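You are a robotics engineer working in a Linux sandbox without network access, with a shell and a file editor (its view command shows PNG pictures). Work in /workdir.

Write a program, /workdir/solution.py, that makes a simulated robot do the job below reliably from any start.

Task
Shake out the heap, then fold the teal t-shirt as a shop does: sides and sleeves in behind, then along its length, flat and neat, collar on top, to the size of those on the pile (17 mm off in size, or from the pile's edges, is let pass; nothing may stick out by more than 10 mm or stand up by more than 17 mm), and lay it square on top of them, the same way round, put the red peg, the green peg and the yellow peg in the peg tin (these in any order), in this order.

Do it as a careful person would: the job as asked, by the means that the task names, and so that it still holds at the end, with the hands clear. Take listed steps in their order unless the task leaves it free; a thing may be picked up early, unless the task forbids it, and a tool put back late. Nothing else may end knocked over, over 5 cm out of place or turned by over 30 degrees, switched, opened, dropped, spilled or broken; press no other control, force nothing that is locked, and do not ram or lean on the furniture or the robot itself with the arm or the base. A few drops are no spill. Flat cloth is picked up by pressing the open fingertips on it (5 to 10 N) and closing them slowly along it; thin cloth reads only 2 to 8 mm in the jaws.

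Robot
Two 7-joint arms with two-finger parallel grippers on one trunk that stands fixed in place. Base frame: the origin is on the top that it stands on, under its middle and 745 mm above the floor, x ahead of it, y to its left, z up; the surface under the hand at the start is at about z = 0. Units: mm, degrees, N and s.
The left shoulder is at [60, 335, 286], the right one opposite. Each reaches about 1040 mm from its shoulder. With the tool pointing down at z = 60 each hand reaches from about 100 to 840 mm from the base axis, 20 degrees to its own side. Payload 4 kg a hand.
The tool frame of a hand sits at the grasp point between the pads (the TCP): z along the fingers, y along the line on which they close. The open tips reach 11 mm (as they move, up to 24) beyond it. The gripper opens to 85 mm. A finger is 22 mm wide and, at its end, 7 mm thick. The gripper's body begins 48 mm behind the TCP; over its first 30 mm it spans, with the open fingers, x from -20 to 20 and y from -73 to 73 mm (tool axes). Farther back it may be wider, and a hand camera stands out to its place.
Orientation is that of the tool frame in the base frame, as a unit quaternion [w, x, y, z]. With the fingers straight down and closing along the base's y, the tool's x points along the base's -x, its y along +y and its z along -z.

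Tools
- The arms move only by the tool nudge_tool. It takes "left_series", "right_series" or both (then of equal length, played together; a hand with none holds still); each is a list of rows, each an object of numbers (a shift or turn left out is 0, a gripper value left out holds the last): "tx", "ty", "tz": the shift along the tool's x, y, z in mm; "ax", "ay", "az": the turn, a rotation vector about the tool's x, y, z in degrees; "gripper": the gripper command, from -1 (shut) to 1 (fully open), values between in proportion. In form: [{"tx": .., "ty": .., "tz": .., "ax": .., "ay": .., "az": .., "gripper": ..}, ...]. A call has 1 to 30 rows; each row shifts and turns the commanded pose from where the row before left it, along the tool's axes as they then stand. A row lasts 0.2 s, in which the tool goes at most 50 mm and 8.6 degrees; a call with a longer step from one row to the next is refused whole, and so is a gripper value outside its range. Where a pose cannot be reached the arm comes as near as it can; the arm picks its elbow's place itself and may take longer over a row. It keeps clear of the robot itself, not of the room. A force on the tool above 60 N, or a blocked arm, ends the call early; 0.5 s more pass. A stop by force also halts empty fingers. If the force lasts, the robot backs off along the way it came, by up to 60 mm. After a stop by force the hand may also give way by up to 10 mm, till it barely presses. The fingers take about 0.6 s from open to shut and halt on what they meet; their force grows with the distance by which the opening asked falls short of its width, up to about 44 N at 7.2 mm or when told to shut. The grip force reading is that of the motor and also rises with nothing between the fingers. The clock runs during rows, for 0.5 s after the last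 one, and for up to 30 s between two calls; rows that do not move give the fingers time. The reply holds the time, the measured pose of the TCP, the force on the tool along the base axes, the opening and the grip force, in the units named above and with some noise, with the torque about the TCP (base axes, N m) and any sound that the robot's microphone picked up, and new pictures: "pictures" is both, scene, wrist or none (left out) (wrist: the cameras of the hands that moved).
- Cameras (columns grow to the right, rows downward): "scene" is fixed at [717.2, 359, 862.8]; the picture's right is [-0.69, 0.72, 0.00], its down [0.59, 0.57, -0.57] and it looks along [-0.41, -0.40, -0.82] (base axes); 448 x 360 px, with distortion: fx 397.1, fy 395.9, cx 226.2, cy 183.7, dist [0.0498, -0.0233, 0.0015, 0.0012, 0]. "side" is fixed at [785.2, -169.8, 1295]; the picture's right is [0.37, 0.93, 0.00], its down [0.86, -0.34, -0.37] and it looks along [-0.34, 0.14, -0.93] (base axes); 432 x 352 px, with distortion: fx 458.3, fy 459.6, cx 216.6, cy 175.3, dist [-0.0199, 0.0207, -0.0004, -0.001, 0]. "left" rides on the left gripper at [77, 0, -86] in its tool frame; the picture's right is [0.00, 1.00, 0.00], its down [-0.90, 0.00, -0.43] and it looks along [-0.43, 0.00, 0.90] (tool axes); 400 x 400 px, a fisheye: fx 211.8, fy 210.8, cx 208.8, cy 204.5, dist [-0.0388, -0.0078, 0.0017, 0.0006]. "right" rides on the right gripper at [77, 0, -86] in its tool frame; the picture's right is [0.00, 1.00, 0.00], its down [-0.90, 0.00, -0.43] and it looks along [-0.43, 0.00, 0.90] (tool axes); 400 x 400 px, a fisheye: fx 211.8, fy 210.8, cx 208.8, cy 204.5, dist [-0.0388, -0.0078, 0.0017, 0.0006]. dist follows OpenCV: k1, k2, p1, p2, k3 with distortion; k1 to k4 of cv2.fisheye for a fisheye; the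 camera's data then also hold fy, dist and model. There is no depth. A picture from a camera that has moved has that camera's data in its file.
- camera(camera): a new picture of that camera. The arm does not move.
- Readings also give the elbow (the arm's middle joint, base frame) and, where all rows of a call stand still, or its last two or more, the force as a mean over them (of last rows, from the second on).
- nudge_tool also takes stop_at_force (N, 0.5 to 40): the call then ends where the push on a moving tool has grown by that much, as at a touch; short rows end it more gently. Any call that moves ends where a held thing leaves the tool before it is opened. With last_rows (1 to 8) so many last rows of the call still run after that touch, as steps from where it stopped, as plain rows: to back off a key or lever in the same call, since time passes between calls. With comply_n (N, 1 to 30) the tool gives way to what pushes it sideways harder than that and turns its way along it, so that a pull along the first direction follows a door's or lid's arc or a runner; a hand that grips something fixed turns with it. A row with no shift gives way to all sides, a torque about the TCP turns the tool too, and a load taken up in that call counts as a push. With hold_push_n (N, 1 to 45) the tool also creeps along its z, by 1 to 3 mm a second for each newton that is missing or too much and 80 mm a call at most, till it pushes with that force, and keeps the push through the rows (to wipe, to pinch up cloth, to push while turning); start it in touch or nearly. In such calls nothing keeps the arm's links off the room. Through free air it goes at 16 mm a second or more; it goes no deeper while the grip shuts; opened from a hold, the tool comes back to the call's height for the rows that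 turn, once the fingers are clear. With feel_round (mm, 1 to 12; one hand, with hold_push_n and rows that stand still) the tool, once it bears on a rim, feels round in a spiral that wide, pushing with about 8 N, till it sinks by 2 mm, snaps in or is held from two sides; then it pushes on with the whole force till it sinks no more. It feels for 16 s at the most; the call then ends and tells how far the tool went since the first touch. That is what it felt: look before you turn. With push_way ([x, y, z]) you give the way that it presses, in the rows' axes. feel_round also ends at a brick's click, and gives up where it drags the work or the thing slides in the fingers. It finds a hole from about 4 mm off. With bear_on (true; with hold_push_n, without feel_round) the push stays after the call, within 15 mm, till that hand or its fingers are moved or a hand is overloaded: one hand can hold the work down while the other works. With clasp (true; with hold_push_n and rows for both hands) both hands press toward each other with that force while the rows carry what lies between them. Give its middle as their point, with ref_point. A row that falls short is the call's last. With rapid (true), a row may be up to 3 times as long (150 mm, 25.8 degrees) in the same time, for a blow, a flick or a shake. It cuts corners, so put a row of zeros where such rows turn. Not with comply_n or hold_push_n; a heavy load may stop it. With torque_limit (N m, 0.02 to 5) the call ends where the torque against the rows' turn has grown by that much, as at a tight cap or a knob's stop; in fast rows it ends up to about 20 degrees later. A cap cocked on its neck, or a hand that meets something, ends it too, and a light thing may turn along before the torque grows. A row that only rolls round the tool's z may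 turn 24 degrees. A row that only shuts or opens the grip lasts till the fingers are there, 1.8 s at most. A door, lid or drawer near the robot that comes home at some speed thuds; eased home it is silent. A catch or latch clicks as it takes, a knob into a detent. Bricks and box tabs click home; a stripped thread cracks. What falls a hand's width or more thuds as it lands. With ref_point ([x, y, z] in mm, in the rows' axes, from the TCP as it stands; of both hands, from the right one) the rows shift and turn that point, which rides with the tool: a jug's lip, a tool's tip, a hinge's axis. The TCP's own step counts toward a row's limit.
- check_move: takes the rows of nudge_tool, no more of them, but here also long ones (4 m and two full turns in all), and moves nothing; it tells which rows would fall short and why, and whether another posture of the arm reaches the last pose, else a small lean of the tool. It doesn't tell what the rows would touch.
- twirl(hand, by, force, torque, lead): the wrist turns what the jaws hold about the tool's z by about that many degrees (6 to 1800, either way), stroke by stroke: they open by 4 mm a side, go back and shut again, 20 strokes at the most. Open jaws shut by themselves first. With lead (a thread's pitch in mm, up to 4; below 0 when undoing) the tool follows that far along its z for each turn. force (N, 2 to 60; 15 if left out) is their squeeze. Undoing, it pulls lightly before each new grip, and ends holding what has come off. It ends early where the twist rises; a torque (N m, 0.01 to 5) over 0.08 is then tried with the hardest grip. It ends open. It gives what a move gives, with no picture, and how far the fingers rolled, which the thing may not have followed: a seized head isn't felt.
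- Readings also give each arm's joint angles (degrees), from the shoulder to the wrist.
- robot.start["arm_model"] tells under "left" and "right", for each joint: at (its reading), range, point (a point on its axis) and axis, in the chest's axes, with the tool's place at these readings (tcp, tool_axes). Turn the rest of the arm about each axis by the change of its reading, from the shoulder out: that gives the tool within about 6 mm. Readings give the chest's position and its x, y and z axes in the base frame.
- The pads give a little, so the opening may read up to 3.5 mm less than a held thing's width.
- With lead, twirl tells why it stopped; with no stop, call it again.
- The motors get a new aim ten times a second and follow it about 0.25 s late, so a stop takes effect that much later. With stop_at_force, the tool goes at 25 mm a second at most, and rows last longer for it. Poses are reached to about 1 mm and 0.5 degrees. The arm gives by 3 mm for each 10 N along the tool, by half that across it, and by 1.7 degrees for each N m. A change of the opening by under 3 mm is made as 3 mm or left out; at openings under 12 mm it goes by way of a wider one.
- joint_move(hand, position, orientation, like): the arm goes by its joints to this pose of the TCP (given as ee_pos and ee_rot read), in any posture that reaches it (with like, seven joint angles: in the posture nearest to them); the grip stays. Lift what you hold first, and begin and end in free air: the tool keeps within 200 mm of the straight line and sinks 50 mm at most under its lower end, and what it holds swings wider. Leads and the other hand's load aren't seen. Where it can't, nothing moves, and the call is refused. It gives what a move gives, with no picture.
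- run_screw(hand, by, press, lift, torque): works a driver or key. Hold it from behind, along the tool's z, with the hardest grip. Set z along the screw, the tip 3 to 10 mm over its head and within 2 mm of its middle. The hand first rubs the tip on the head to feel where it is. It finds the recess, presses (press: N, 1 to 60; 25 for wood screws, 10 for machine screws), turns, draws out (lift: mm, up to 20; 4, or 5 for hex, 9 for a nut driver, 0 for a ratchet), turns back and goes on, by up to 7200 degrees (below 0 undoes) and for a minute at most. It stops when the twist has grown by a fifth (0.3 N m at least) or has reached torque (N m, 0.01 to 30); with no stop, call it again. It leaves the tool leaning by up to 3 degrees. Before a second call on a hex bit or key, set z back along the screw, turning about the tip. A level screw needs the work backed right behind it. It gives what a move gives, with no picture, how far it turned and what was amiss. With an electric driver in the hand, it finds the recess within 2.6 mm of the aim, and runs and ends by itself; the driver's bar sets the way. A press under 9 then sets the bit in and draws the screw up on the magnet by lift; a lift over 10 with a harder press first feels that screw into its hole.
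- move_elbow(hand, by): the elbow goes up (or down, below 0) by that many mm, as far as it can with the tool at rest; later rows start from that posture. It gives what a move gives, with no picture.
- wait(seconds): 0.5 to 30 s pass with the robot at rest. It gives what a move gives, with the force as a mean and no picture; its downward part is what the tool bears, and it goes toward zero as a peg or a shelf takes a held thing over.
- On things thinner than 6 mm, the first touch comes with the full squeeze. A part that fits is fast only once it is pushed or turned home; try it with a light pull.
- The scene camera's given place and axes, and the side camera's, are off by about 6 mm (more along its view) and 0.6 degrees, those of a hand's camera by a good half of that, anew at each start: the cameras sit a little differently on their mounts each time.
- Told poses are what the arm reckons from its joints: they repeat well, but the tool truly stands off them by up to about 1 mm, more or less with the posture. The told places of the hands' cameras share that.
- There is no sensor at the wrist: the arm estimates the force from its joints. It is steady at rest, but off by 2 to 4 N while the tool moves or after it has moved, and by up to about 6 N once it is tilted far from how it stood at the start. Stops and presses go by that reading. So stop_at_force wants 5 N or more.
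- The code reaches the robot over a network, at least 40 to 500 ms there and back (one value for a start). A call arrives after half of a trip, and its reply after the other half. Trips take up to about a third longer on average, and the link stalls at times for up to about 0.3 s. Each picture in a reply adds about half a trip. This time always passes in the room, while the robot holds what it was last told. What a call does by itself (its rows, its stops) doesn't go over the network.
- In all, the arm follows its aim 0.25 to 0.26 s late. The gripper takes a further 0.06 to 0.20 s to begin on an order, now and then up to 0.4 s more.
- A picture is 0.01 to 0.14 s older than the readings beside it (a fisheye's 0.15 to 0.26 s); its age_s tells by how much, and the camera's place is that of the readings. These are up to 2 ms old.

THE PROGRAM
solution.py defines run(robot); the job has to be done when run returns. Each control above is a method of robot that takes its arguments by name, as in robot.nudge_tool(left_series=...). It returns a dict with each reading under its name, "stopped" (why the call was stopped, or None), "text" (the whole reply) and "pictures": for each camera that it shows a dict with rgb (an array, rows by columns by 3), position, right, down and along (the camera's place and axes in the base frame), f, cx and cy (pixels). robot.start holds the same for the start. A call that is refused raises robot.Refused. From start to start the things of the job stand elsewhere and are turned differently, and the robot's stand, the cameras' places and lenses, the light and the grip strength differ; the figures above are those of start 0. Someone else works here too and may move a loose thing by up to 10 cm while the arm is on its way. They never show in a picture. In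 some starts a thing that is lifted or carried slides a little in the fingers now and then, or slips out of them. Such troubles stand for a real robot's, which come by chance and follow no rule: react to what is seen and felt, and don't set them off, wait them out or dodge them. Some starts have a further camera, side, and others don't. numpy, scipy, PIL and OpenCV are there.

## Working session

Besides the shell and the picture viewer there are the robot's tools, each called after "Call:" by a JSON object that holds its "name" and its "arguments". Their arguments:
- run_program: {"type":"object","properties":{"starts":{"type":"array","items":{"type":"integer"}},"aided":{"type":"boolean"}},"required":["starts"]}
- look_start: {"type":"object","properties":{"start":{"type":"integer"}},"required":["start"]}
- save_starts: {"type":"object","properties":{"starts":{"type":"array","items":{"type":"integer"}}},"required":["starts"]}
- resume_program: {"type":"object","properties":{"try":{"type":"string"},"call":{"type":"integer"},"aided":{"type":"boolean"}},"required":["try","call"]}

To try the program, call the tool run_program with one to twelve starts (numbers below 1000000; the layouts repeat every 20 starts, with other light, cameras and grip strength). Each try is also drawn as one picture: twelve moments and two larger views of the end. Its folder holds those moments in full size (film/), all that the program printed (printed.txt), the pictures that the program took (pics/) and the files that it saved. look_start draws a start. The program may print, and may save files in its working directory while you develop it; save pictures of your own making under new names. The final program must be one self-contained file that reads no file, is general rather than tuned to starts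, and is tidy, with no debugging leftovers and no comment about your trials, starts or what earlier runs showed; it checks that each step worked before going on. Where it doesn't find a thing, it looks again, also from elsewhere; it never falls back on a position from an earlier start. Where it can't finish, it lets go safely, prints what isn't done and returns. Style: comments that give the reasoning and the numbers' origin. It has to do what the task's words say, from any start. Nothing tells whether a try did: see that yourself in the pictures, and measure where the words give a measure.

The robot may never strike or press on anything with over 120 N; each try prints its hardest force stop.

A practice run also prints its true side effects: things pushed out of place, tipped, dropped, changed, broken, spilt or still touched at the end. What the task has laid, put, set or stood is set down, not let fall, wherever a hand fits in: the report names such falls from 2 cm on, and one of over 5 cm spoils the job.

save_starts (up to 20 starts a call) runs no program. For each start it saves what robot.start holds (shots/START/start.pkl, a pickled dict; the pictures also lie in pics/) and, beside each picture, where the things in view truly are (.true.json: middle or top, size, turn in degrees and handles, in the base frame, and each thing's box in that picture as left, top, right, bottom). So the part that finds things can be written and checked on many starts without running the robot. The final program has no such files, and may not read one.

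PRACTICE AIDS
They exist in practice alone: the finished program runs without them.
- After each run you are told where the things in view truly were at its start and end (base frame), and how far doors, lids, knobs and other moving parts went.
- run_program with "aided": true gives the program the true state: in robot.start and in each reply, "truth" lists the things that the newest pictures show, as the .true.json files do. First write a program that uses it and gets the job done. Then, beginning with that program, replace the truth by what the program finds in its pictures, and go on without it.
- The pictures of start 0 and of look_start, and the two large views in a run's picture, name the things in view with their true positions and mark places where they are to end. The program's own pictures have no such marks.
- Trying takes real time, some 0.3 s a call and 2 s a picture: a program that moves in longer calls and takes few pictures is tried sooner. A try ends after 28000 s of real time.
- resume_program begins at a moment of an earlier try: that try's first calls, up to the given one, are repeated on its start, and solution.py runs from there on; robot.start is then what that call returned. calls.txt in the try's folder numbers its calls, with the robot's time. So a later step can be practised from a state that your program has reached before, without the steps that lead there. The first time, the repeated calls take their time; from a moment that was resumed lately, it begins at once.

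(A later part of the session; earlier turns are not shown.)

View /workdir/view/m_scene.png

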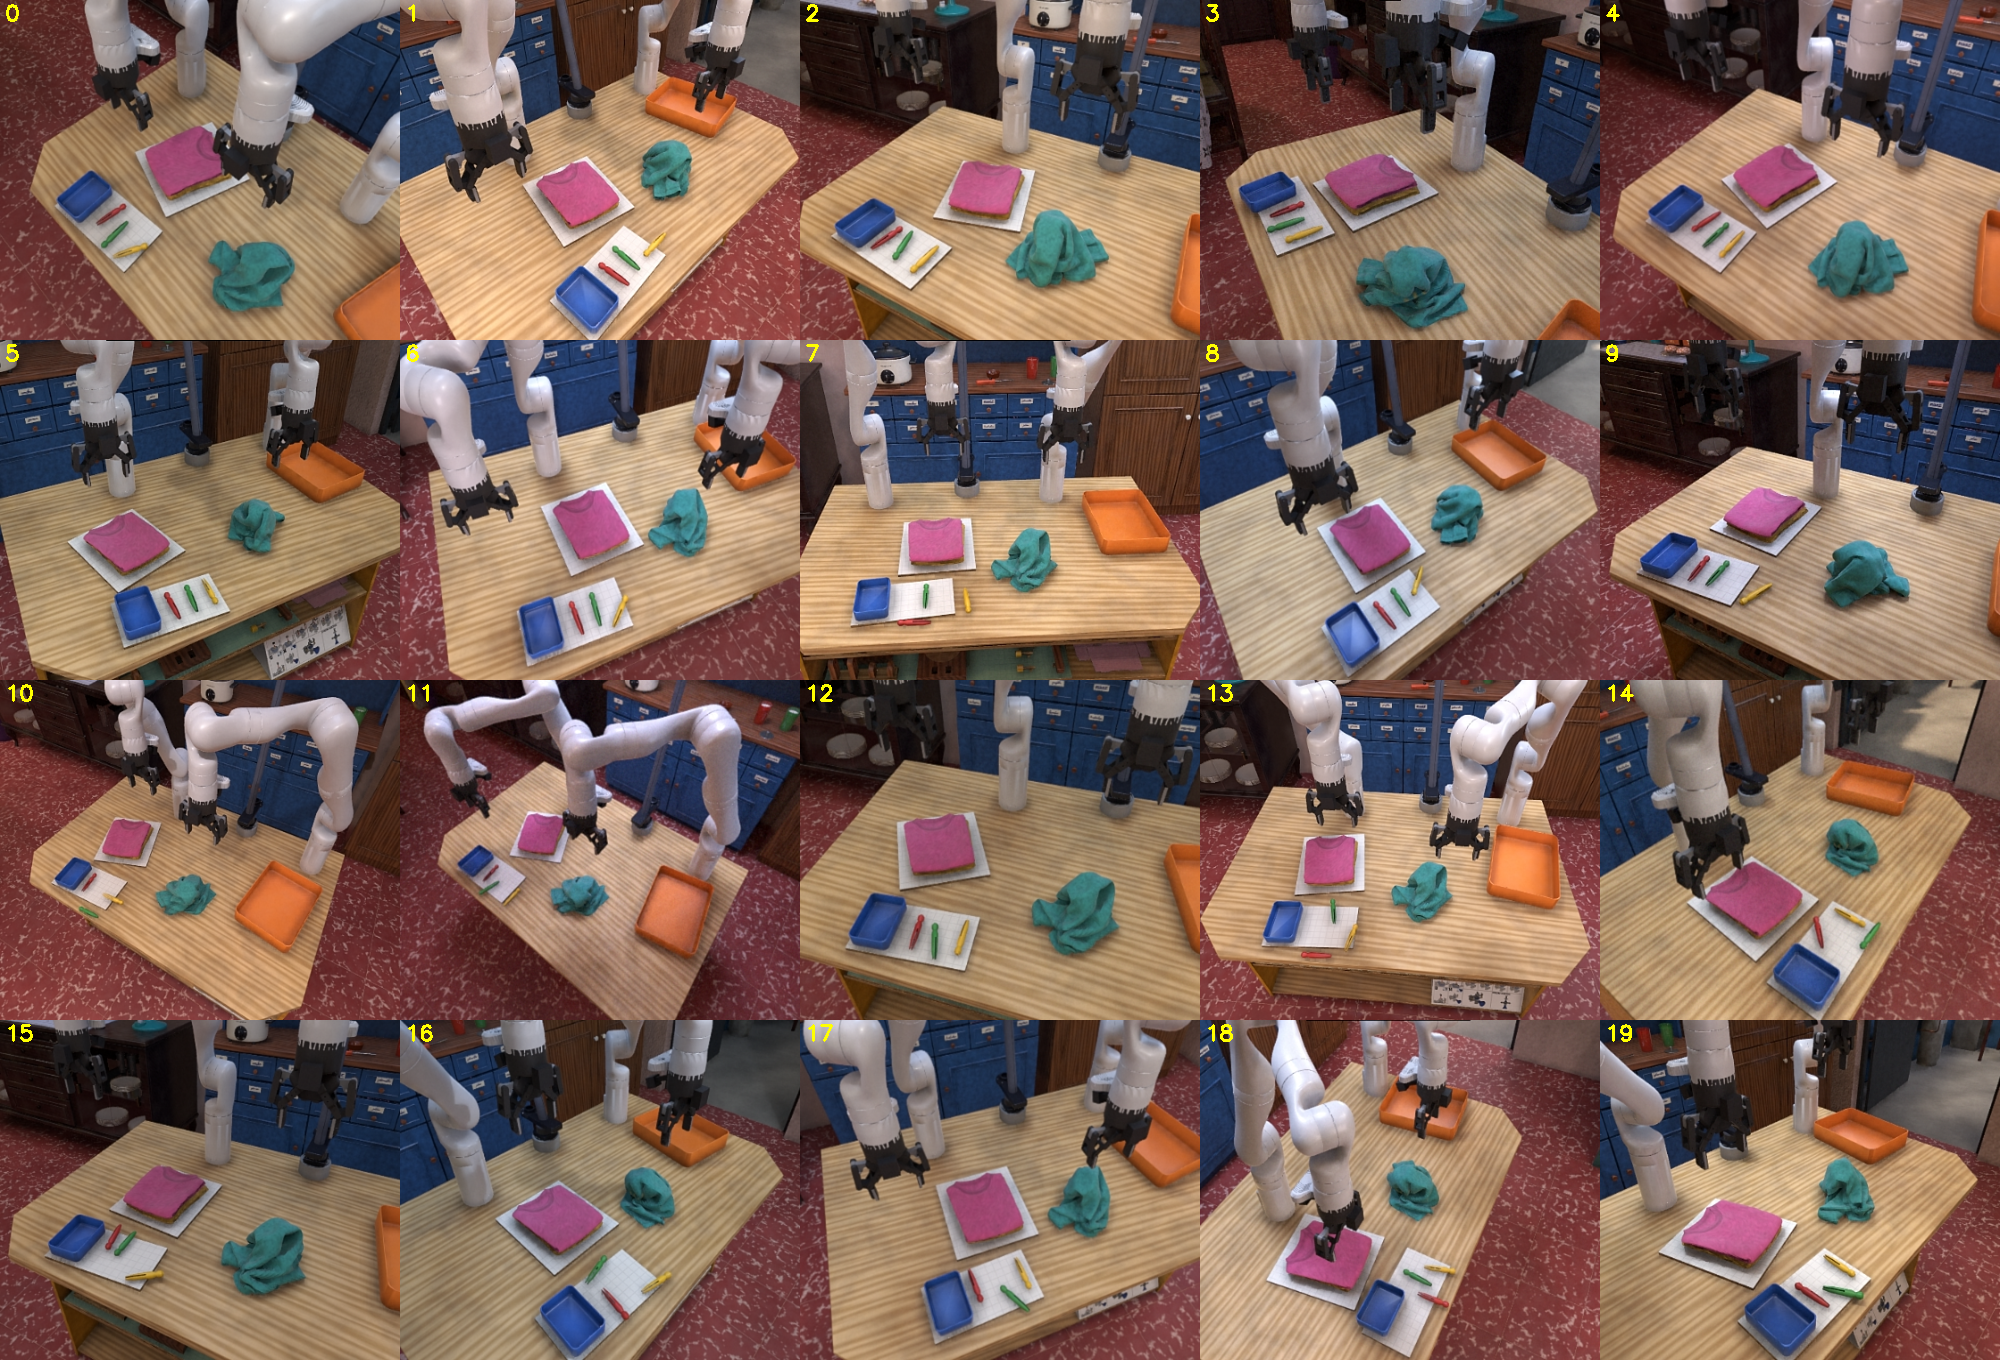

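View /workdir/view/m_side.png

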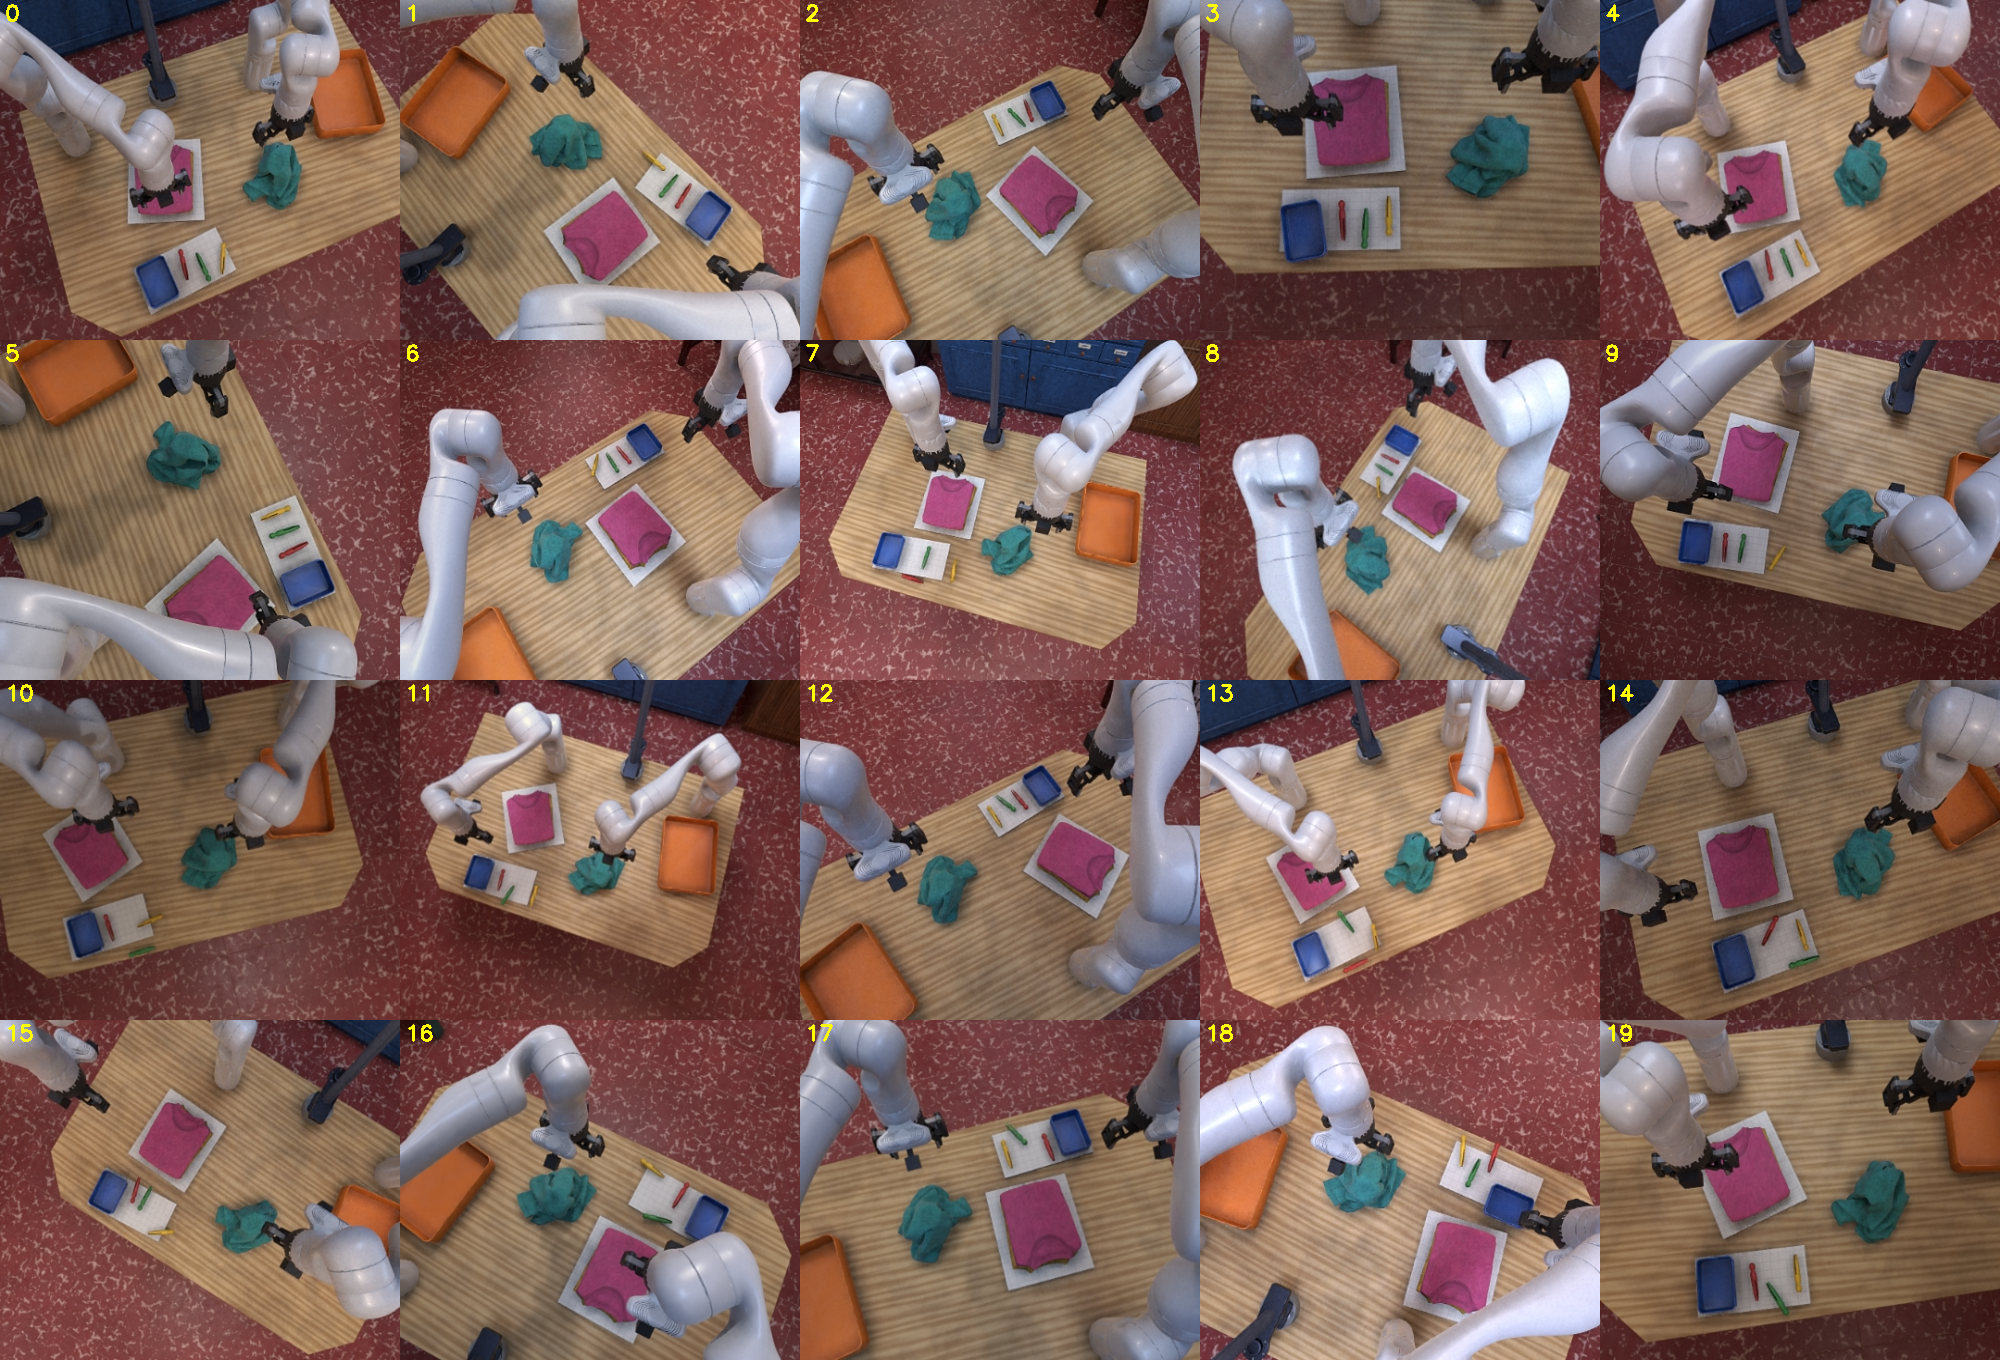

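View /workdir/view/m_left.png

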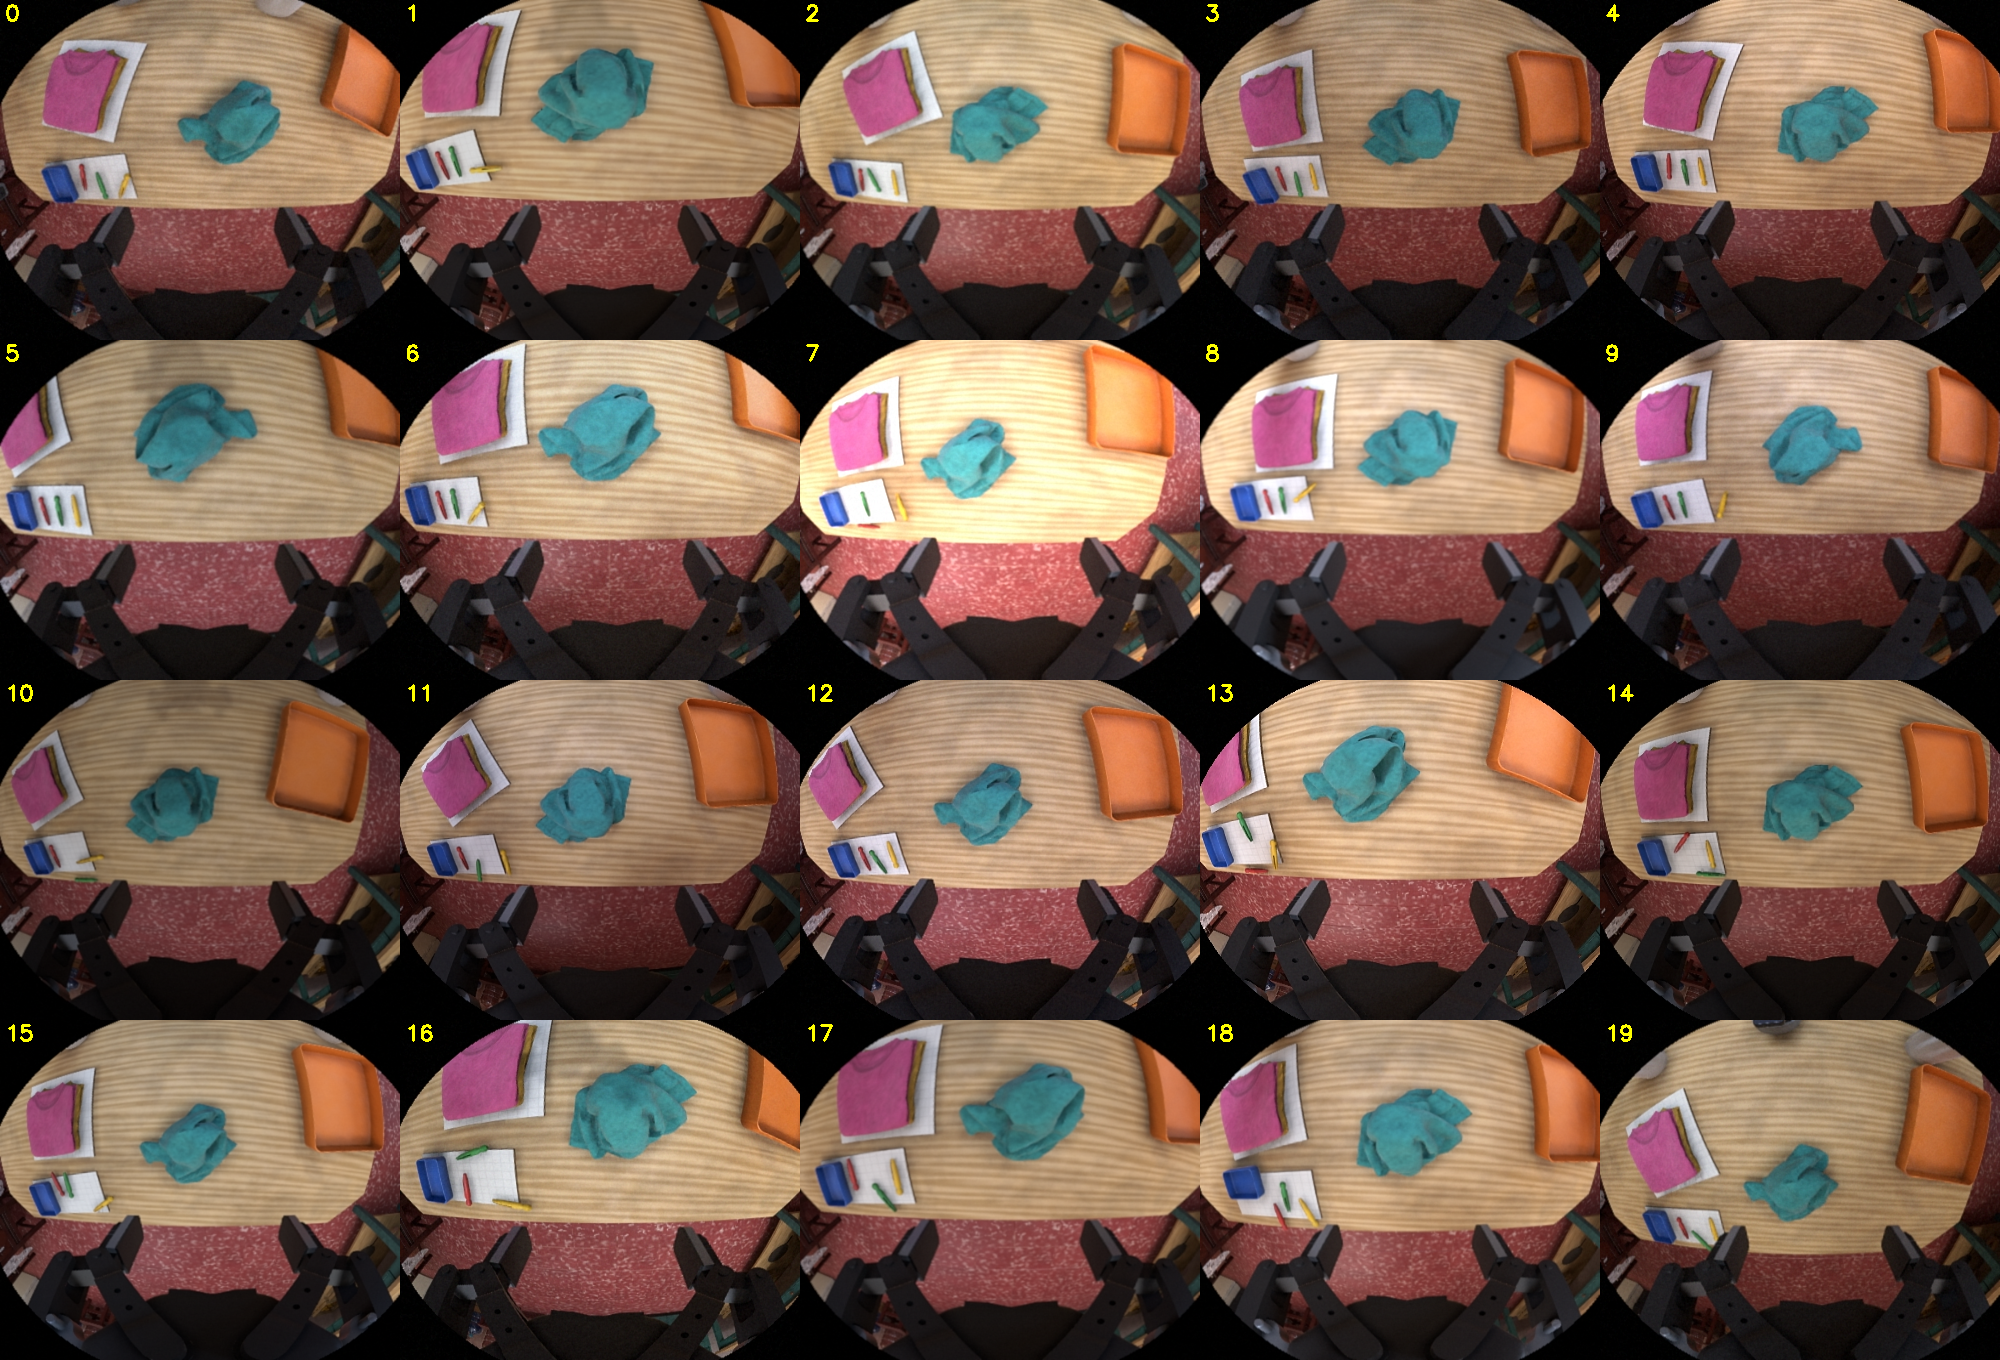

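```bash
cd /workdir; python3 - <<'E'
import json,pickle
for s in range(20):
    d=pickle.load(open(f'shots/{s}/start.pkl','rb'))
    for t in json.load(open(f'shots/{s}/pics/000_scene.true.json'))['things']:
        if t['name'].startswith('teal'):
            import numpy as np
            c=np.array(t['centre']); c[2]=0
            print(s,(np.array(t['own_corners'])-c).tolist(),(np.array(t['neck'])-c).tolist(), d['left_ee_rot'], d['right_ee_rot'])
E
```

```text
0 [[7.0, 44.0, 1.0], [27.0, -6.0, 2.0], [10.0, -116.0, 1.0], [-58.0, 39.0, 1.0]] [-1.0, -30.0, 56.0] [0.0, 0.001, 1.0, 0.0] [0.001, 0.0, 1.0, 0.0]
1 [[-79.0, -5.0, 1.0], [-7.0, 4.0, 1.0], [49.0, -98.0, 1.0], [-55.0, 77.0, 1.0]] [84.0, -22.0, 5.0] [0.0, 0.001, 1.0, 0.0] [0.0, -0.001, 1.0, 0.001]
2 [[79.0, 4.0, 1.0], [7.0, -5.0, 1.0], [-49.0, 98.0, 1.0], [55.0, -77.0, 1.0]] [-84.0, 22.0, 5.0] [0.0, 0.0, 1.0, 0.0] [0.0, 0.0, 1.0, 0.0]
3 [[-79.0, -5.0, 1.0], [-7.0, 4.0, 1.0], [49.0, -98.0, 1.0], [-55.0, 77.0, 1.0]] [84.0, -22.0, 5.0] [-0.001, 0.001, 1.0, 0.0] [0.001, 0.0, 1.0, 0.0]
4 [[79.0, 4.0, 1.0], [7.0, -5.0, 1.0], [-49.0, 98.0, 1.0], [55.0, -77.0, 1.0]] [-84.0, 22.0, 5.0] [0.001, 0.0, 1.0, 0.0] [0.0, -0.001, 1.0, -0.001]
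5 [[-7.0, -44.0, 1.0], [-27.0, 6.0, 2.0], [-9.0, 115.0, 1.0], [58.0, -40.0, 1.0]] [1.0, 29.0, 56.0] [0.0, 0.0, 1.0, -0.001] [0.0, 0.0, 1.0, 0.0]
6 [[7.0, 44.0, 1.0], [27.0, -6.0, 2.0], [9.0, -116.0, 1.0], [-58.0, 40.0, 1.0]] [-1.0, -29.0, 56.0] [0.0, 0.0, 1.0, 0.0] [0.0, 0.0, 1.0, 0.0]
7 [[7.0, 44.0, 1.0], [27.0, -6.0, 2.0], [9.0, -116.0, 1.0], [-58.0, 40.0, 1.0]] [-1.0, -30.0, 56.0] [-0.002, 0.001, 1.0, -0.002] [0.001, 0.0, 1.0, 0.0]
8 [[-79.0, -4.0, 1.0], [-7.0, 5.0, 1.0], [49.0, -98.0, 1.0], [-55.0, 77.0, 1.0]] [84.0, -22.0, 5.0] [0.0, 0.0, 1.0, 0.0] [0.001, 0.0, 1.0, -0.001]
9 [[-7.0, -44.0, 1.0], [-27.0, 6.0, 2.0], [-9.0, 115.0, 1.0], [58.0, -40.0, 1.0]] [1.0, 29.0, 56.0] [0.0, 0.001, 1.0, 0.0] [0.001, 0.0, 1.0, 0.0]
10 [[-79.0, -4.0, 1.0], [-7.0, 5.0, 1.0], [49.0, -98.0, 1.0], [-55.0, 77.0, 1.0]] [84.0, -22.0, 5.0] [-0.001, 0.0, 1.0, 0.0] [0.0, 0.0, 1.0, 0.0]
11 [[-79.0, -5.0, 1.0], [-7.0, 4.0, 1.0], [49.0, -98.0, 1.0], [-55.0, 77.0, 1.0]] [84.0, -22.0, 5.0] [0.0, 0.001, 1.0, 0.0] [0.0, 0.0, 1.0, 0.0]
12 [[7.0, 44.0, 1.0], [27.0, -6.0, 2.0], [9.0, -116.0, 1.0], [-58.0, 40.0, 1.0]] [-1.0, -30.0, 56.0] [0.0, 0.0, 1.0, 0.0] [0.0, 0.0, 1.0, 0.0]
13 [[7.0, 44.0, 1.0], [27.0, -6.0, 2.0], [9.0, -116.0, 1.0], [-58.0, 39.0, 1.0]] [-1.0, -30.0, 56.0] [0.001, 0.0, 1.0, 0.0] [0.001, 0.001, 1.0, 0.0]
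14 [[79.0, 4.0, 1.0], [7.0, -5.0, 1.0], [-49.0, 98.0, 1.0], [55.0, -77.0, 1.0]] [-84.0, 22.0, 5.0] [0.001, -0.001, 1.0, 0.001] [0.001, 0.001, 1.0, 0.0]
15 [[7.0, 44.0, 1.0], [27.0, -6.0, 2.0], [9.0, -116.0, 1.0], [-58.0, 39.0, 1.0]] [-1.0, -30.0, 56.0] [0.0, 0.001, 1.0, 0.0] [0.0, 0.001, 1.0, 0.0]
16 [[79.0, 4.0, 1.0], [7.0, -5.0, 1.0], [-49.0, 98.0, 1.0], [55.0, -77.0, 1.0]] [-84.0, 22.0, 5.0] [0.0, 0.0, 1.0, -0.001] [0.0, -0.001, 1.0, 0.0]
17 [[7.0, 44.0, 1.0], [27.0, -6.0, 2.0], [9.0, -116.0, 1.0], [-58.0, 39.0, 1.0]] [-1.0, -30.0, 56.0] [0.0, 0.0, 1.0, 0.0] [-0.001, -0.001, 1.0, 0.0]
18 [[79.0, 4.0, 1.0], [7.0, -5.0, 1.0], [-49.0, 98.0, 1.0], [55.0, -77.0, 1.0]] [-84.0, 22.0, 5.0] [-0.001, 0.001, 1.0, 0.0] [0.0, 0.001, 1.0, 0.0]
19 [[7.0, 44.0, 1.0], [27.0, -6.0, 2.0], [9.0, -116.0, 1.0], [-58.0, 39.0, 1.0]] [-1.0, -30.0, 56.0] [0.0, 0.0, 1.0, -0.001] [0.001, 0.001, 1.0, 0.0]
```

```bash
cd /workdir; cat > dev/lib0.py <<'E'
import time, pickle, os
import numpy as np, cv2
from scipy.spatial.transform import Rotation as Rot, Slerp

def rot_of(q):
    return Rot.from_quat([q[1], q[2], q[3], q[0]])

def down(yaw=0.0, tilt=0.0, roll=0.0):
    """fingers down; yaw about base z; tilt>0 leans finger tips towards heading (away from camera side)"""
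    return Rot.from_euler('z', yaw, degrees=True) * Rot.from_euler('y', -tilt, degrees=True) * Rot.from_euler('x', roll, degrees=True) * Rot.from_euler('y', 180, degrees=True)

class Bot:
    def __init__(s, robot):
        s.r = robot; s.last = robot.start; s.n = 0; s.t0 = time.time()
    def pos(s, h): return np.array(s.last[h + '_ee_pos'], float)
    def rot(s, h): return rot_of(s.last[h + '_ee_rot'])
    def width(s, h): return s.last[h + '_gripper_width']
    def force(s, h): return np.array(s.last[h + '_wrist_force'], float)
    def log(s, tag=''):
        l = s.last
        t = ''
        for x in l.get('truth', []) or []:
            if isinstance(x, dict) and x.get('name', '').startswith('teal'): t = str({k: v for k, v in x.items() if k not in ('name', 'box', 'corners')})
        print(f"[{time.time()-s.t0:6.1f} {l['clock']:6.1f}] {tag} L{l['left_ee_pos']} w{l['left_gripper_width']} f{l['left_wrist_force']} R{l['right_ee_pos']} w{l['right_gripper_width']} f{l['right_wrist_force']} {l['stopped'] or ''} {t}")
    def call(s, **kw):
        s.last = s.r.nudge_tool(**kw)
        return s.last
    def path(s, paths, step=45., turn=8., grips=None, **kw):
        """paths: hand -> list of (pos, rot or None, grip or None); equal length; every leg is cut in rows"""
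        cur = {h: (s.pos(h), s.rot(h)) for h in paths}
        rows = {h: [] for h in paths}
        for i in range(len(next(iter(paths.values())))):
            n = 1; leg = {}
            for h in paths:
                w = list(paths[h][i]) + [None] * 3
                p = cur[h][0] if w[0] is None else np.array(w[0], float)
                R = cur[h][1] if w[1] is None else w[1]
                rv = (cur[h][1].inv() * R).as_rotvec(degrees=True)
                n = max(n, int(np.ceil(np.linalg.norm(p - cur[h][0]) / step)), int(np.ceil(np.linalg.norm(rv) / turn)), w[3] or 1)
                leg[h] = (p, R, rv, w[2])
            for h in paths:
                p, R, rv, g = leg[h]; Rc = cur[h][1]; d = (p - cur[h][0]) / n
                for k in range(n):
                    t = Rc.inv().apply(d); a = rv / n
                    row = dict(tx=t[0], ty=t[1], tz=t[2], ax=a[0], ay=a[1], az=a[2])
                    row = {k_: round(float(v), 3) for k_, v in row.items()}
                    if g is not None: row['gripper'] = float(g)
                    rows[h].append(row); Rc = Rc * Rot.from_rotvec(a, degrees=True)
                cur[h] = (p, R)
        N = len(next(iter(rows.values())))
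        for i in range(0, N, 30):
            s.call(**{h + '_series': rows[h][i:i + 30] for h in rows}, **kw)
            if s.last['stopped']: break
        return s.last
    def go(s, h, p=None, R=None, g=None, **kw):
        return s.path({h: [(p, R, g)]}, **kw)
    def go2(s, pl, Rl, pr, Rr, g=None, **kw):
        return s.path({'left': [(pl, Rl, g)], 'right': [(pr, Rr, g)]}, **kw)
    def grip(s, h, g, n=3):
        return s.call(**{h + '_series': [{'gripper': g}] * n})
    def snap(s, cams, tag=''):
        out = {}
        for c in cams:
            rep = s.r.camera(camera=c)
            out[c] = rep['pictures'][c]
            if 'truth' in rep:
                for x in rep['truth']:
                    if isinstance(x, dict) and x.get('name', '').startswith('teal'): out['truth'] = x
        print('snap', tag, {k: v for k, v in out.get('truth', {}).items() if k not in ('name', 'box', 'corners')})
        s.n += 1
        pickle.dump((tag, out), open(f'snap_{s.n:03d}_{tag}.pkl', 'wb'))
        return out
E
cat > dev/e1.py <<'E'
def run(robot):
    b = Bot(robot)
    print(os.getcwd(), type(robot.start.get('truth')), robot.start.get('truth'))
    t = [x for x in robot.start['truth'] if x['name'].startswith('teal')][0]
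    c = np.array(t['centre'])
    b.go('left', [c[0], c[1], 200], down()); b.log('above'); print(b.last['text'])
    b.snap(['left'], 'above')
    b.go('left', [c[0], c[1], 70]); b.log('in')
    b.grip('left', -1); b.log('shut'); print(b.last['text'])
    b.go('left', [c[0], c[1], 560]); b.log('up')
    b.snap(['scene', 'side', 'left'], 'up')
    b.go('right', [430, -330, 250], down(60, 60)); b.log('look')
    r = b.snap(['right', 'scene'], 'look')
    print(robot.camera(camera='right').keys())
    b.last = robot.wait(seconds=5); b.log('wait')
    b.snap(['right'], 'look2')
E
cat dev/lib0.py dev/e1.py > solution.py
```

```text
(no output)
```

Call:
{"name": "run_program", "arguments": {"starts": [3], "aided": true}}

```text
start 3: the program ran to its end; ended at 19 s after 14 calls; force stops 0; side effects: child tee is still touched; picture: runs/002_start3/film.png
truly, at the start (base frame, mm): teal t-shirt middle [463.0, -11.0, 32.0], its own corners (two of the hem, then the upper outer ends) [[384.0, -16.0, 1.0], [456.0, -7.0, 1.0], [512.0, -109.0, 1.0], [408.0, 66.0, 1.0]], the middle of its top edge [547.0, -33.0, 5.0], 21% lying open; red peg middle [609.0, -374.0, 16.0], turned -176.0 degrees; peg tin top [633.0, -460.0, 13.0], turned -170.0 degrees; green peg middle [628.0, -321.0, 16.0], turned -2.0 degrees; yellow peg middle [601.0, -266.0, 16.0], turned 0.0 degrees; folded pink t-shirt middle [375.0, -356.0, 40.0], turned 95.0 degrees; folded yellow t-shirt middle [361.0, -352.0, 19.0], turned 92.0 degrees; linen board middle [368.0, -353.0, 5.0], turned 94.0 degrees; peg board middle [605.0, -380.0, 5.0], turned 90.0 degrees; peg tin middle [633.0, -460.0, 27.0], turned -170.0 degrees
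truly, at the end (base frame, mm): teal t-shirt middle [455.0, -6.0, 378.0], its own corners (two of the hem, then the upper outer ends) [[395.0, -43.0, 320.0], [444.0, -17.0, 355.0], [520.0, -43.0, 301.0], [369.0, -7.0, 219.0]], the middle of its top edge [556.0, 24.0, 332.0], 13% lying open; red peg middle [609.0, -374.0, 16.0], turned -176.0 degrees; peg tin top [633.0, -460.0, 13.0], turned -170.0 degrees; green peg middle [628.0, -321.0, 16.0], turned -2.0 degrees; yellow peg middle [601.0, -266.0, 16.0], turned 0.0 degrees; folded pink t-shirt middle [375.0, -356.0, 40.0], turned 95.0 degrees; folded yellow t-shirt middle [361.0, -352.0, 19.0], turned 92.0 degrees; linen board middle [368.0, -353.0, 5.0], turned 94.0 degrees; peg board middle [605.0, -380.0, 5.0], turned 90.0 degrees; peg tin middle [633.0, -460.0, 27.0], turned -170.0 degrees

left_ee_pos: [463.6, -11.1, 69.8]
left_ee_rot: [-0.001, 0.001, 1.0, 0.001]
left_wrist_force: [-0.1, 0.7, -0.4]
left_mean force: [0.05, 0.87, -0.44]
left_ft_torque: [-0.12, 0.07, -0.01]
left_gripper_width: 8.0
left_grip_force: 39.4
left_joint angles: [42.6, 44.2, 4.2, 87.4, -3.9, 48.7, 143.1]
left_elbow: [280.0, 135.0, 587.0]
right_ee_pos: [481.0, -408.1, 283.0]
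right_ee_rot: [0.001, 0.0, 1.0, 0.0]
right_wrist_force: [-0.1, -0.1, -0.3]
right_mean force: [0.02, -0.13, -0.21]
right_ft_torque: [0.03, -0.02, 0.03]
right_gripper_width: 85.0
right_grip_force: 0.1
right_joint angles: [29.7, 24.5, 59.7, 91.2, -21.6, 76.8, -147.3]
right_elbow: [220.1, -249.0, 667.0]
left joints allow a turn about the tool's z of: [80.0, -360.0]
chest position: [-0.1, -0.2, 285.7]
chest axes: [[1.0, 0.0, 0.0], [0.0, 1.0, 0.0], [0.0, 0.0, 1.0]]
[  74.5    8.7] up L[461.3, -9.8, 463.4] w7.7 f[0.9, 1.4, -2.7] R[481.0, -408.2, 283.1] w85.0 f[0.2, 0.0, -0.3]  {'centre': [455.0, -6.0, 378.0], 'top_z': 492.0, 'own_corners': [[393.0, -42.0, 320.0], [443.0, -17.0, 355.0], [520.0, -44.0, 301.0], [364.0, -5.0, 219.0]], 'lies_open': 0.13, 'neck': [555.0, 23.0, 331.0]}
snap up {'centre': [455.0, -6.0, 379.0], 'top_z': 492.0, 'own_corners': [[396.0, -44.0, 320.0], [444.0, -17.0, 355.0], [520.0, -43.0, 301.0], [368.0, -9.0, 220.0]], 'lies_open': 0.14, 'neck': [556.0, 23.0, 332.0]}
[ 116.0   12.3] look L[461.5, -9.9, 464.2] w7.7 f[0.6, 1.1, -2.2] R[430.2, -330.3, 250.0] w85.0 f[-1.4, 3.1, -1.7]  {'centre': [455.0, -6.0, 379.0], 'top_z': 492.0, 'own_corners': [[395.0, -43.0, 320.0], [444.0, -17.0, 356.0], [520.0, -43.0, 301.0], [369.0, -7.0, 220.0]], 'lies_open': 0.13, 'neck': [556.0, 24.0, 332.0]}
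snap look {'centre': [455.0, -6.0, 379.0], 'top_z': 492.0, 'own_corners': [[395.0, -43.0, 320.0], [444.0, -17.0, 355.0], [520.0, -42.0, 301.0], [369.0, -7.0, 219.0]], 'lies_open': 0.13, 'neck': [556.0, 24.0, 332.0]}
dict_keys(['stopped', 'text', 'taken', 'truth', 'pictures'])
[ 171.0   18.4] wait L[461.5, -9.9, 464.0] w7.7 f[0.6, 1.1, -2.2] R[430.1, -330.3, 249.8] w85.0 f[-1.5, 3.0, -1.6]  {'centre': [455.0, -6.0, 378.0], 'top_z': 492.0, 'own_corners': [[395.0, -43.0, 320.0], [444.0, -17.0, 355.0], [520.0, -43.0, 301.0], [369.0, -7.0, 219.0]], 'lies_open': 0.13, 'neck': [556.0, 24.0, 332.0]}
snap look2 {'centre': [455.0, -6.0, 378.0], 'top_z': 492.0, 'own_corners': [[395.0, -43.0, 320.0], [444.0, -17.0, 355.0], [520.0, -43.0, 301.0], [369.0, -7.0, 219.0]], 'lies_open': 0.13, 'neck': [556.0, 24.0, 332.0]}
```

```bash
cd /workdir; ls -R runs | head -60; cat runs/002_start3/calls.txt; head -c 5000 runs/002_start3/printed.txt
```

```text
runs:
002_start3

runs/002_start3:
calls.txt
film
film.png
pics
printed.txt
snap_001_above.pkl
snap_002_up.pkl
snap_003_look.pkl
snap_004_look2.pkl
solution.py

runs/002_start3/film:
00_0s.png
01_0s.png
02_6s.png
03_6s.png
04_9s.png
05_9s.png
06_13s.png
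07_13s.png
08_18s.png
09_18s.png
10_19s.png
11_19s.png

runs/002_start3/pics:
000_left.json
000_left.png
000_right.json
000_right.png
000_scene.json
000_scene.png
000_side.json
000_side.png
002_left.json
002_left.png
007_scene.json
007_scene.png
008_side.json
008_side.png
009_left.json
009_left.png
011_right.json
011_right.png
012_scene.json
012_scene.png
013_right.json
013_right.png
016_right.json
016_right.png
1 1.4 s nudge_tool
2 1.5 s camera
3 2.8 s nudge_tool
4 6.0 s nudge_tool
5 8.7 s nudge_tool
6 8.8 s camera
7 9.0 s camera
8 9.2 s camera
9 12.3 s nudge_tool
10 12.4 s camera
11 12.6 s camera
12 12.8 s camera
13 18.4 s wait
14 18.6 s camera
/workdir/runs/002_start3 <class 'list'> [{'name': 'teal t-shirt', 'centre': [463.0, -11.0, 32.0], 'corners': [[511.0, -128.0, 8.0], [561.0, -55.0, 2.0], [392.0, 88.0, 4.0], [362.0, 40.0, 4.0]], 'top_z': 111.0, 'own_corners': [[384.0, -16.0, 1.0], [456.0, -7.0, 1.0], [512.0, -109.0, 1.0], [408.0, 66.0, 1.0]], 'lies_open': 0.21, 'neck': [547.0, -33.0, 5.0]}, {'name': 'red peg', 'centre': [609.0, -374.0, 16.0], 'size': [90.0, 15.0, 15.0], 'yaw': -176.0, 'tilt': 0, 'foot_top_z': [9.0, 24.0]}, {'name': 'peg tin', 'top': [633.0, -460.0, 13.0], 'size': [119.0, 84.0], 'yaw': -170.0}, {'name': 'green peg', 'centre': [628.0, -321.0, 16.0], 'size': [90.0, 15.0, 15.0], 'yaw': -2.0, 'tilt': 0, 'foot_top_z': [9.0, 24.0]}, {'name': 'yellow peg', 'centre': [601.0, -266.0, 16.0], 'size': [90.0, 15.0, 15.0], 'yaw': 0.0, 'tilt': 0, 'foot_top_z': [9.0, 24.0]}, {'name': 'folded pink t-shirt', 'centre': [375.0, -356.0, 40.0], 'size': [189.0, 229.0, 21.0], 'yaw': 95.0, 'tilt': 0, 'foot_top_z': [30.0, 51.0]}, {'name': 'folded yellow t-shirt', 'centre': [361.0, -352.0, 19.0], 'size': [189.0, 229.0, 21.0], 'yaw': 92.0, 'tilt': 0, 'foot_top_z': [7.0, 31.0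]}, {'name': 'linen board', 'centre': [368.0, -353.0, 5.0], 'size': [240.0, 270.0, 9.0], 'yaw': 94.0, 'tilt': 0, 'foot_top_z': [0.0, 9.0]}, {'name': 'peg board', 'centre': [605.0, -380.0, 5.0], 'size': [280.0, 140.0, 9.0], 'yaw': 90.0, 'tilt': 0, 'foot_top_z': [0.0, 9.0]}, {'name': 'peg tin', 'centre': [633.0, -460.0, 27.0], 'size': [125.0, 90.0, 35.0], 'yaw': -170.0, 'tilt': 0, 'foot_top_z': [9.0, 44.0]}]
[   1.9    1.4] above L[463.0, -10.5, 200.7] w85.0 f[-0.7, -1.3, -0.4] R[481.0, -408.1, 283.0] w85.0 f[-0.1, 0.0, -0.2]  {'centre': [463.0, -11.0, 32.0], 'top_z': 111.0, 'own_corners': [[384.0, -16.0, 1.0], [456.0, -7.0, 1.0], [512.0, -109.0, 1.0], [408.0, 66.0, 1.0]], 'lies_open': 0.21, 'neck': [547.0, -33.0, 5.0]}
clock: 1.4
left_ee_pos: [463.0, -10.5, 200.7]
left_ee_rot: [-0.001, 0.001, 1.0, 0.0]
left_wrist_force: [-0.7, -1.3, -0.4]
left_ft_torque: [0.13, -0.1, -0.02]
left_gripper_width: 85.0
left_grip_force: 0.1
left_joint angles: [42.8, 34.5, 4.7, 78.5, -2.9, 67.3, 142.3]
left_elbow: [239.1, 172.0, 632.1]
right_ee_pos: [481.0, -408.1, 283.0]
right_ee_rot: [0.001, 0.0, 1.0, 0.0]
right_wrist_force: [-0.1, 0.0, -0.2]
right_ft_torque: [0.02, -0.03, 0.04]
right_gripper_width: 85.0
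right_grip_force: 0.0
right_joint angles: [29.7, 24.4, 59.7, 91.2, -21.6, 76.8, -147.3]
right_elbow: [220.1, -249.0, 667.0]
left joints allow a turn about the tool's z of: [80.0, -360.0]
chest position: [-0.1, -0.2, 285.7]
chest axes: [[1.0, 0.0, 0.0], [0.0, 1.0, 0.0], [0.0, 0.0, 1.0]]
snap above {'centre': [463.0, -11.0, 32.0], 'top_z': 111.0, 'own_corners': [[384.0, -16.0, 1.0], [456.0, -7.0, 1.0], [512.0, -109.0, 1.0], [408.0, 66.0, 1.0]], 'lies_open': 0.21, 'neck': [547.0, -33.0, 5.0]}
[   8.9    2.8] in L[464.2, -11.4, 69.1] w85.0 f[0.5, 1.8, -1.0] R[481.0, -408.1, 283.1] w85.0 f[-0.1, 0.0, -0.1]  {'centre': [463.0, -9.0, 29.0], 'top_z': 94.0, 'own_corners': [[384.0, -16.0, 1.0], [456.0, -7.0, 1.0], [512.0, -109.0, 1.0], [408.0, 66.0, 1.0]], 'lies_open': 0.21, 'neck': [547.0, -33.0, 5.0]}
[  43.5    6.0] shut L[463.6, -11.1, 69.8] w8.0 f[-0.1, 0.7, -0.4] R[481.0, -408.1, 283.0] w85.0 f[-0.1, -0.1, -0.3]  {'centre': [462.0, -7.0, 27.0], 'top_z': 98.0, 'own_corners': [[383.0, -15.0, 1.0], [456.0, -8.0, 1.0], [511.0, -108.0, 1.0], [408.0, 66.0, 1.0]], 'lies_open': 0.2, 'neck': [548.0, -33.0, 5.0]}
clock: 6.0
left_ee_pos: [463.6, -11.1, 69.8]
left_ee_rot: [-0.001, 0.001, 1.0, 0.001]
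left_wrist_force: [-0.1, 0.7, -0.4]
left_mean force: [0.05, 0.87, -0.44]
left_ft_torque: [-0.12, 0.07, -0.01]
left_gripper_width: 8.0
left_grip_force: 39.4
left_joint angles: [42.6, 44.2, 4.2, 87.4, -3.9, 48.7, 143.1]
left_elbow: [280.0, 135.0, 587.0]
right_ee_pos: [481.0, -408.1, 283.0]
right_ee_rot: [0.001, 0.0, 1.0, 0.0]
right_wrist_force: [-0.1, -0.1, -0.3]
right_mean force: [0.02, -0.13, -0.21]
right_ft_torque: [0.03, -0.02, 0.03]
right_gripper_width: 85.0
right_grip_force: 0.1
right_joint angles: [29.7, 24.5, 59.7, 91.2, -21.6, 76.8, -147.3]
right_elbow: [220.1, -249.0, 667.0]
left joints allow a turn about the tool's z of: [80.0, -360.0]
chest position: [-0.1, -0.2, 285.7]
chest axes: [[1.0, 0.0, 0.0], [0.0, 1.0, 0.0], [0.0, 0.0, 1.0]]
[  74.5    8.7] up L[461.3, -9.8, 463.4] w7.7 f[0.9, 1.4, -2.7] R[481.0, -408.2, 283.1] w85.0 f[0.2, 0.0, -0.3]  {'centre': [455.0, -6.0, 378.0], 'top_z': 492.0, 'own_corners': [[393.0, -42.0, 320.0], [443.0, -17.0, 355.0], [520.0, -44.0, 301.0], [364.0, -5.0, 219.0]], 'lies_open': 0.13, 'neck': [555.0, 23.0, 331.0]}
snap up {'centre': [455.0, -6.0, 379.0], 'top_z': 492.0, 'own_corners': [[396.0, -44.0, 320.0], [444.0, -17.0, 355.0], [520.0, -43.0, 301.0], [368.0, -9.0, 220.0]], 'lies_open': 0.14, 'neck': [556.0, 23.0, 332.0]}
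[ 116.0   12.3] look L[461.5, -9.9, 464.2] w7.7 f[0.6, 1.1, -2.2] R[430.2, -330.3, 250.0] w85.0 f[-1.4, 3.1, -1.7]  {'centre': [455.0, -6.0, 379.0], 'top_z': 492.0
```

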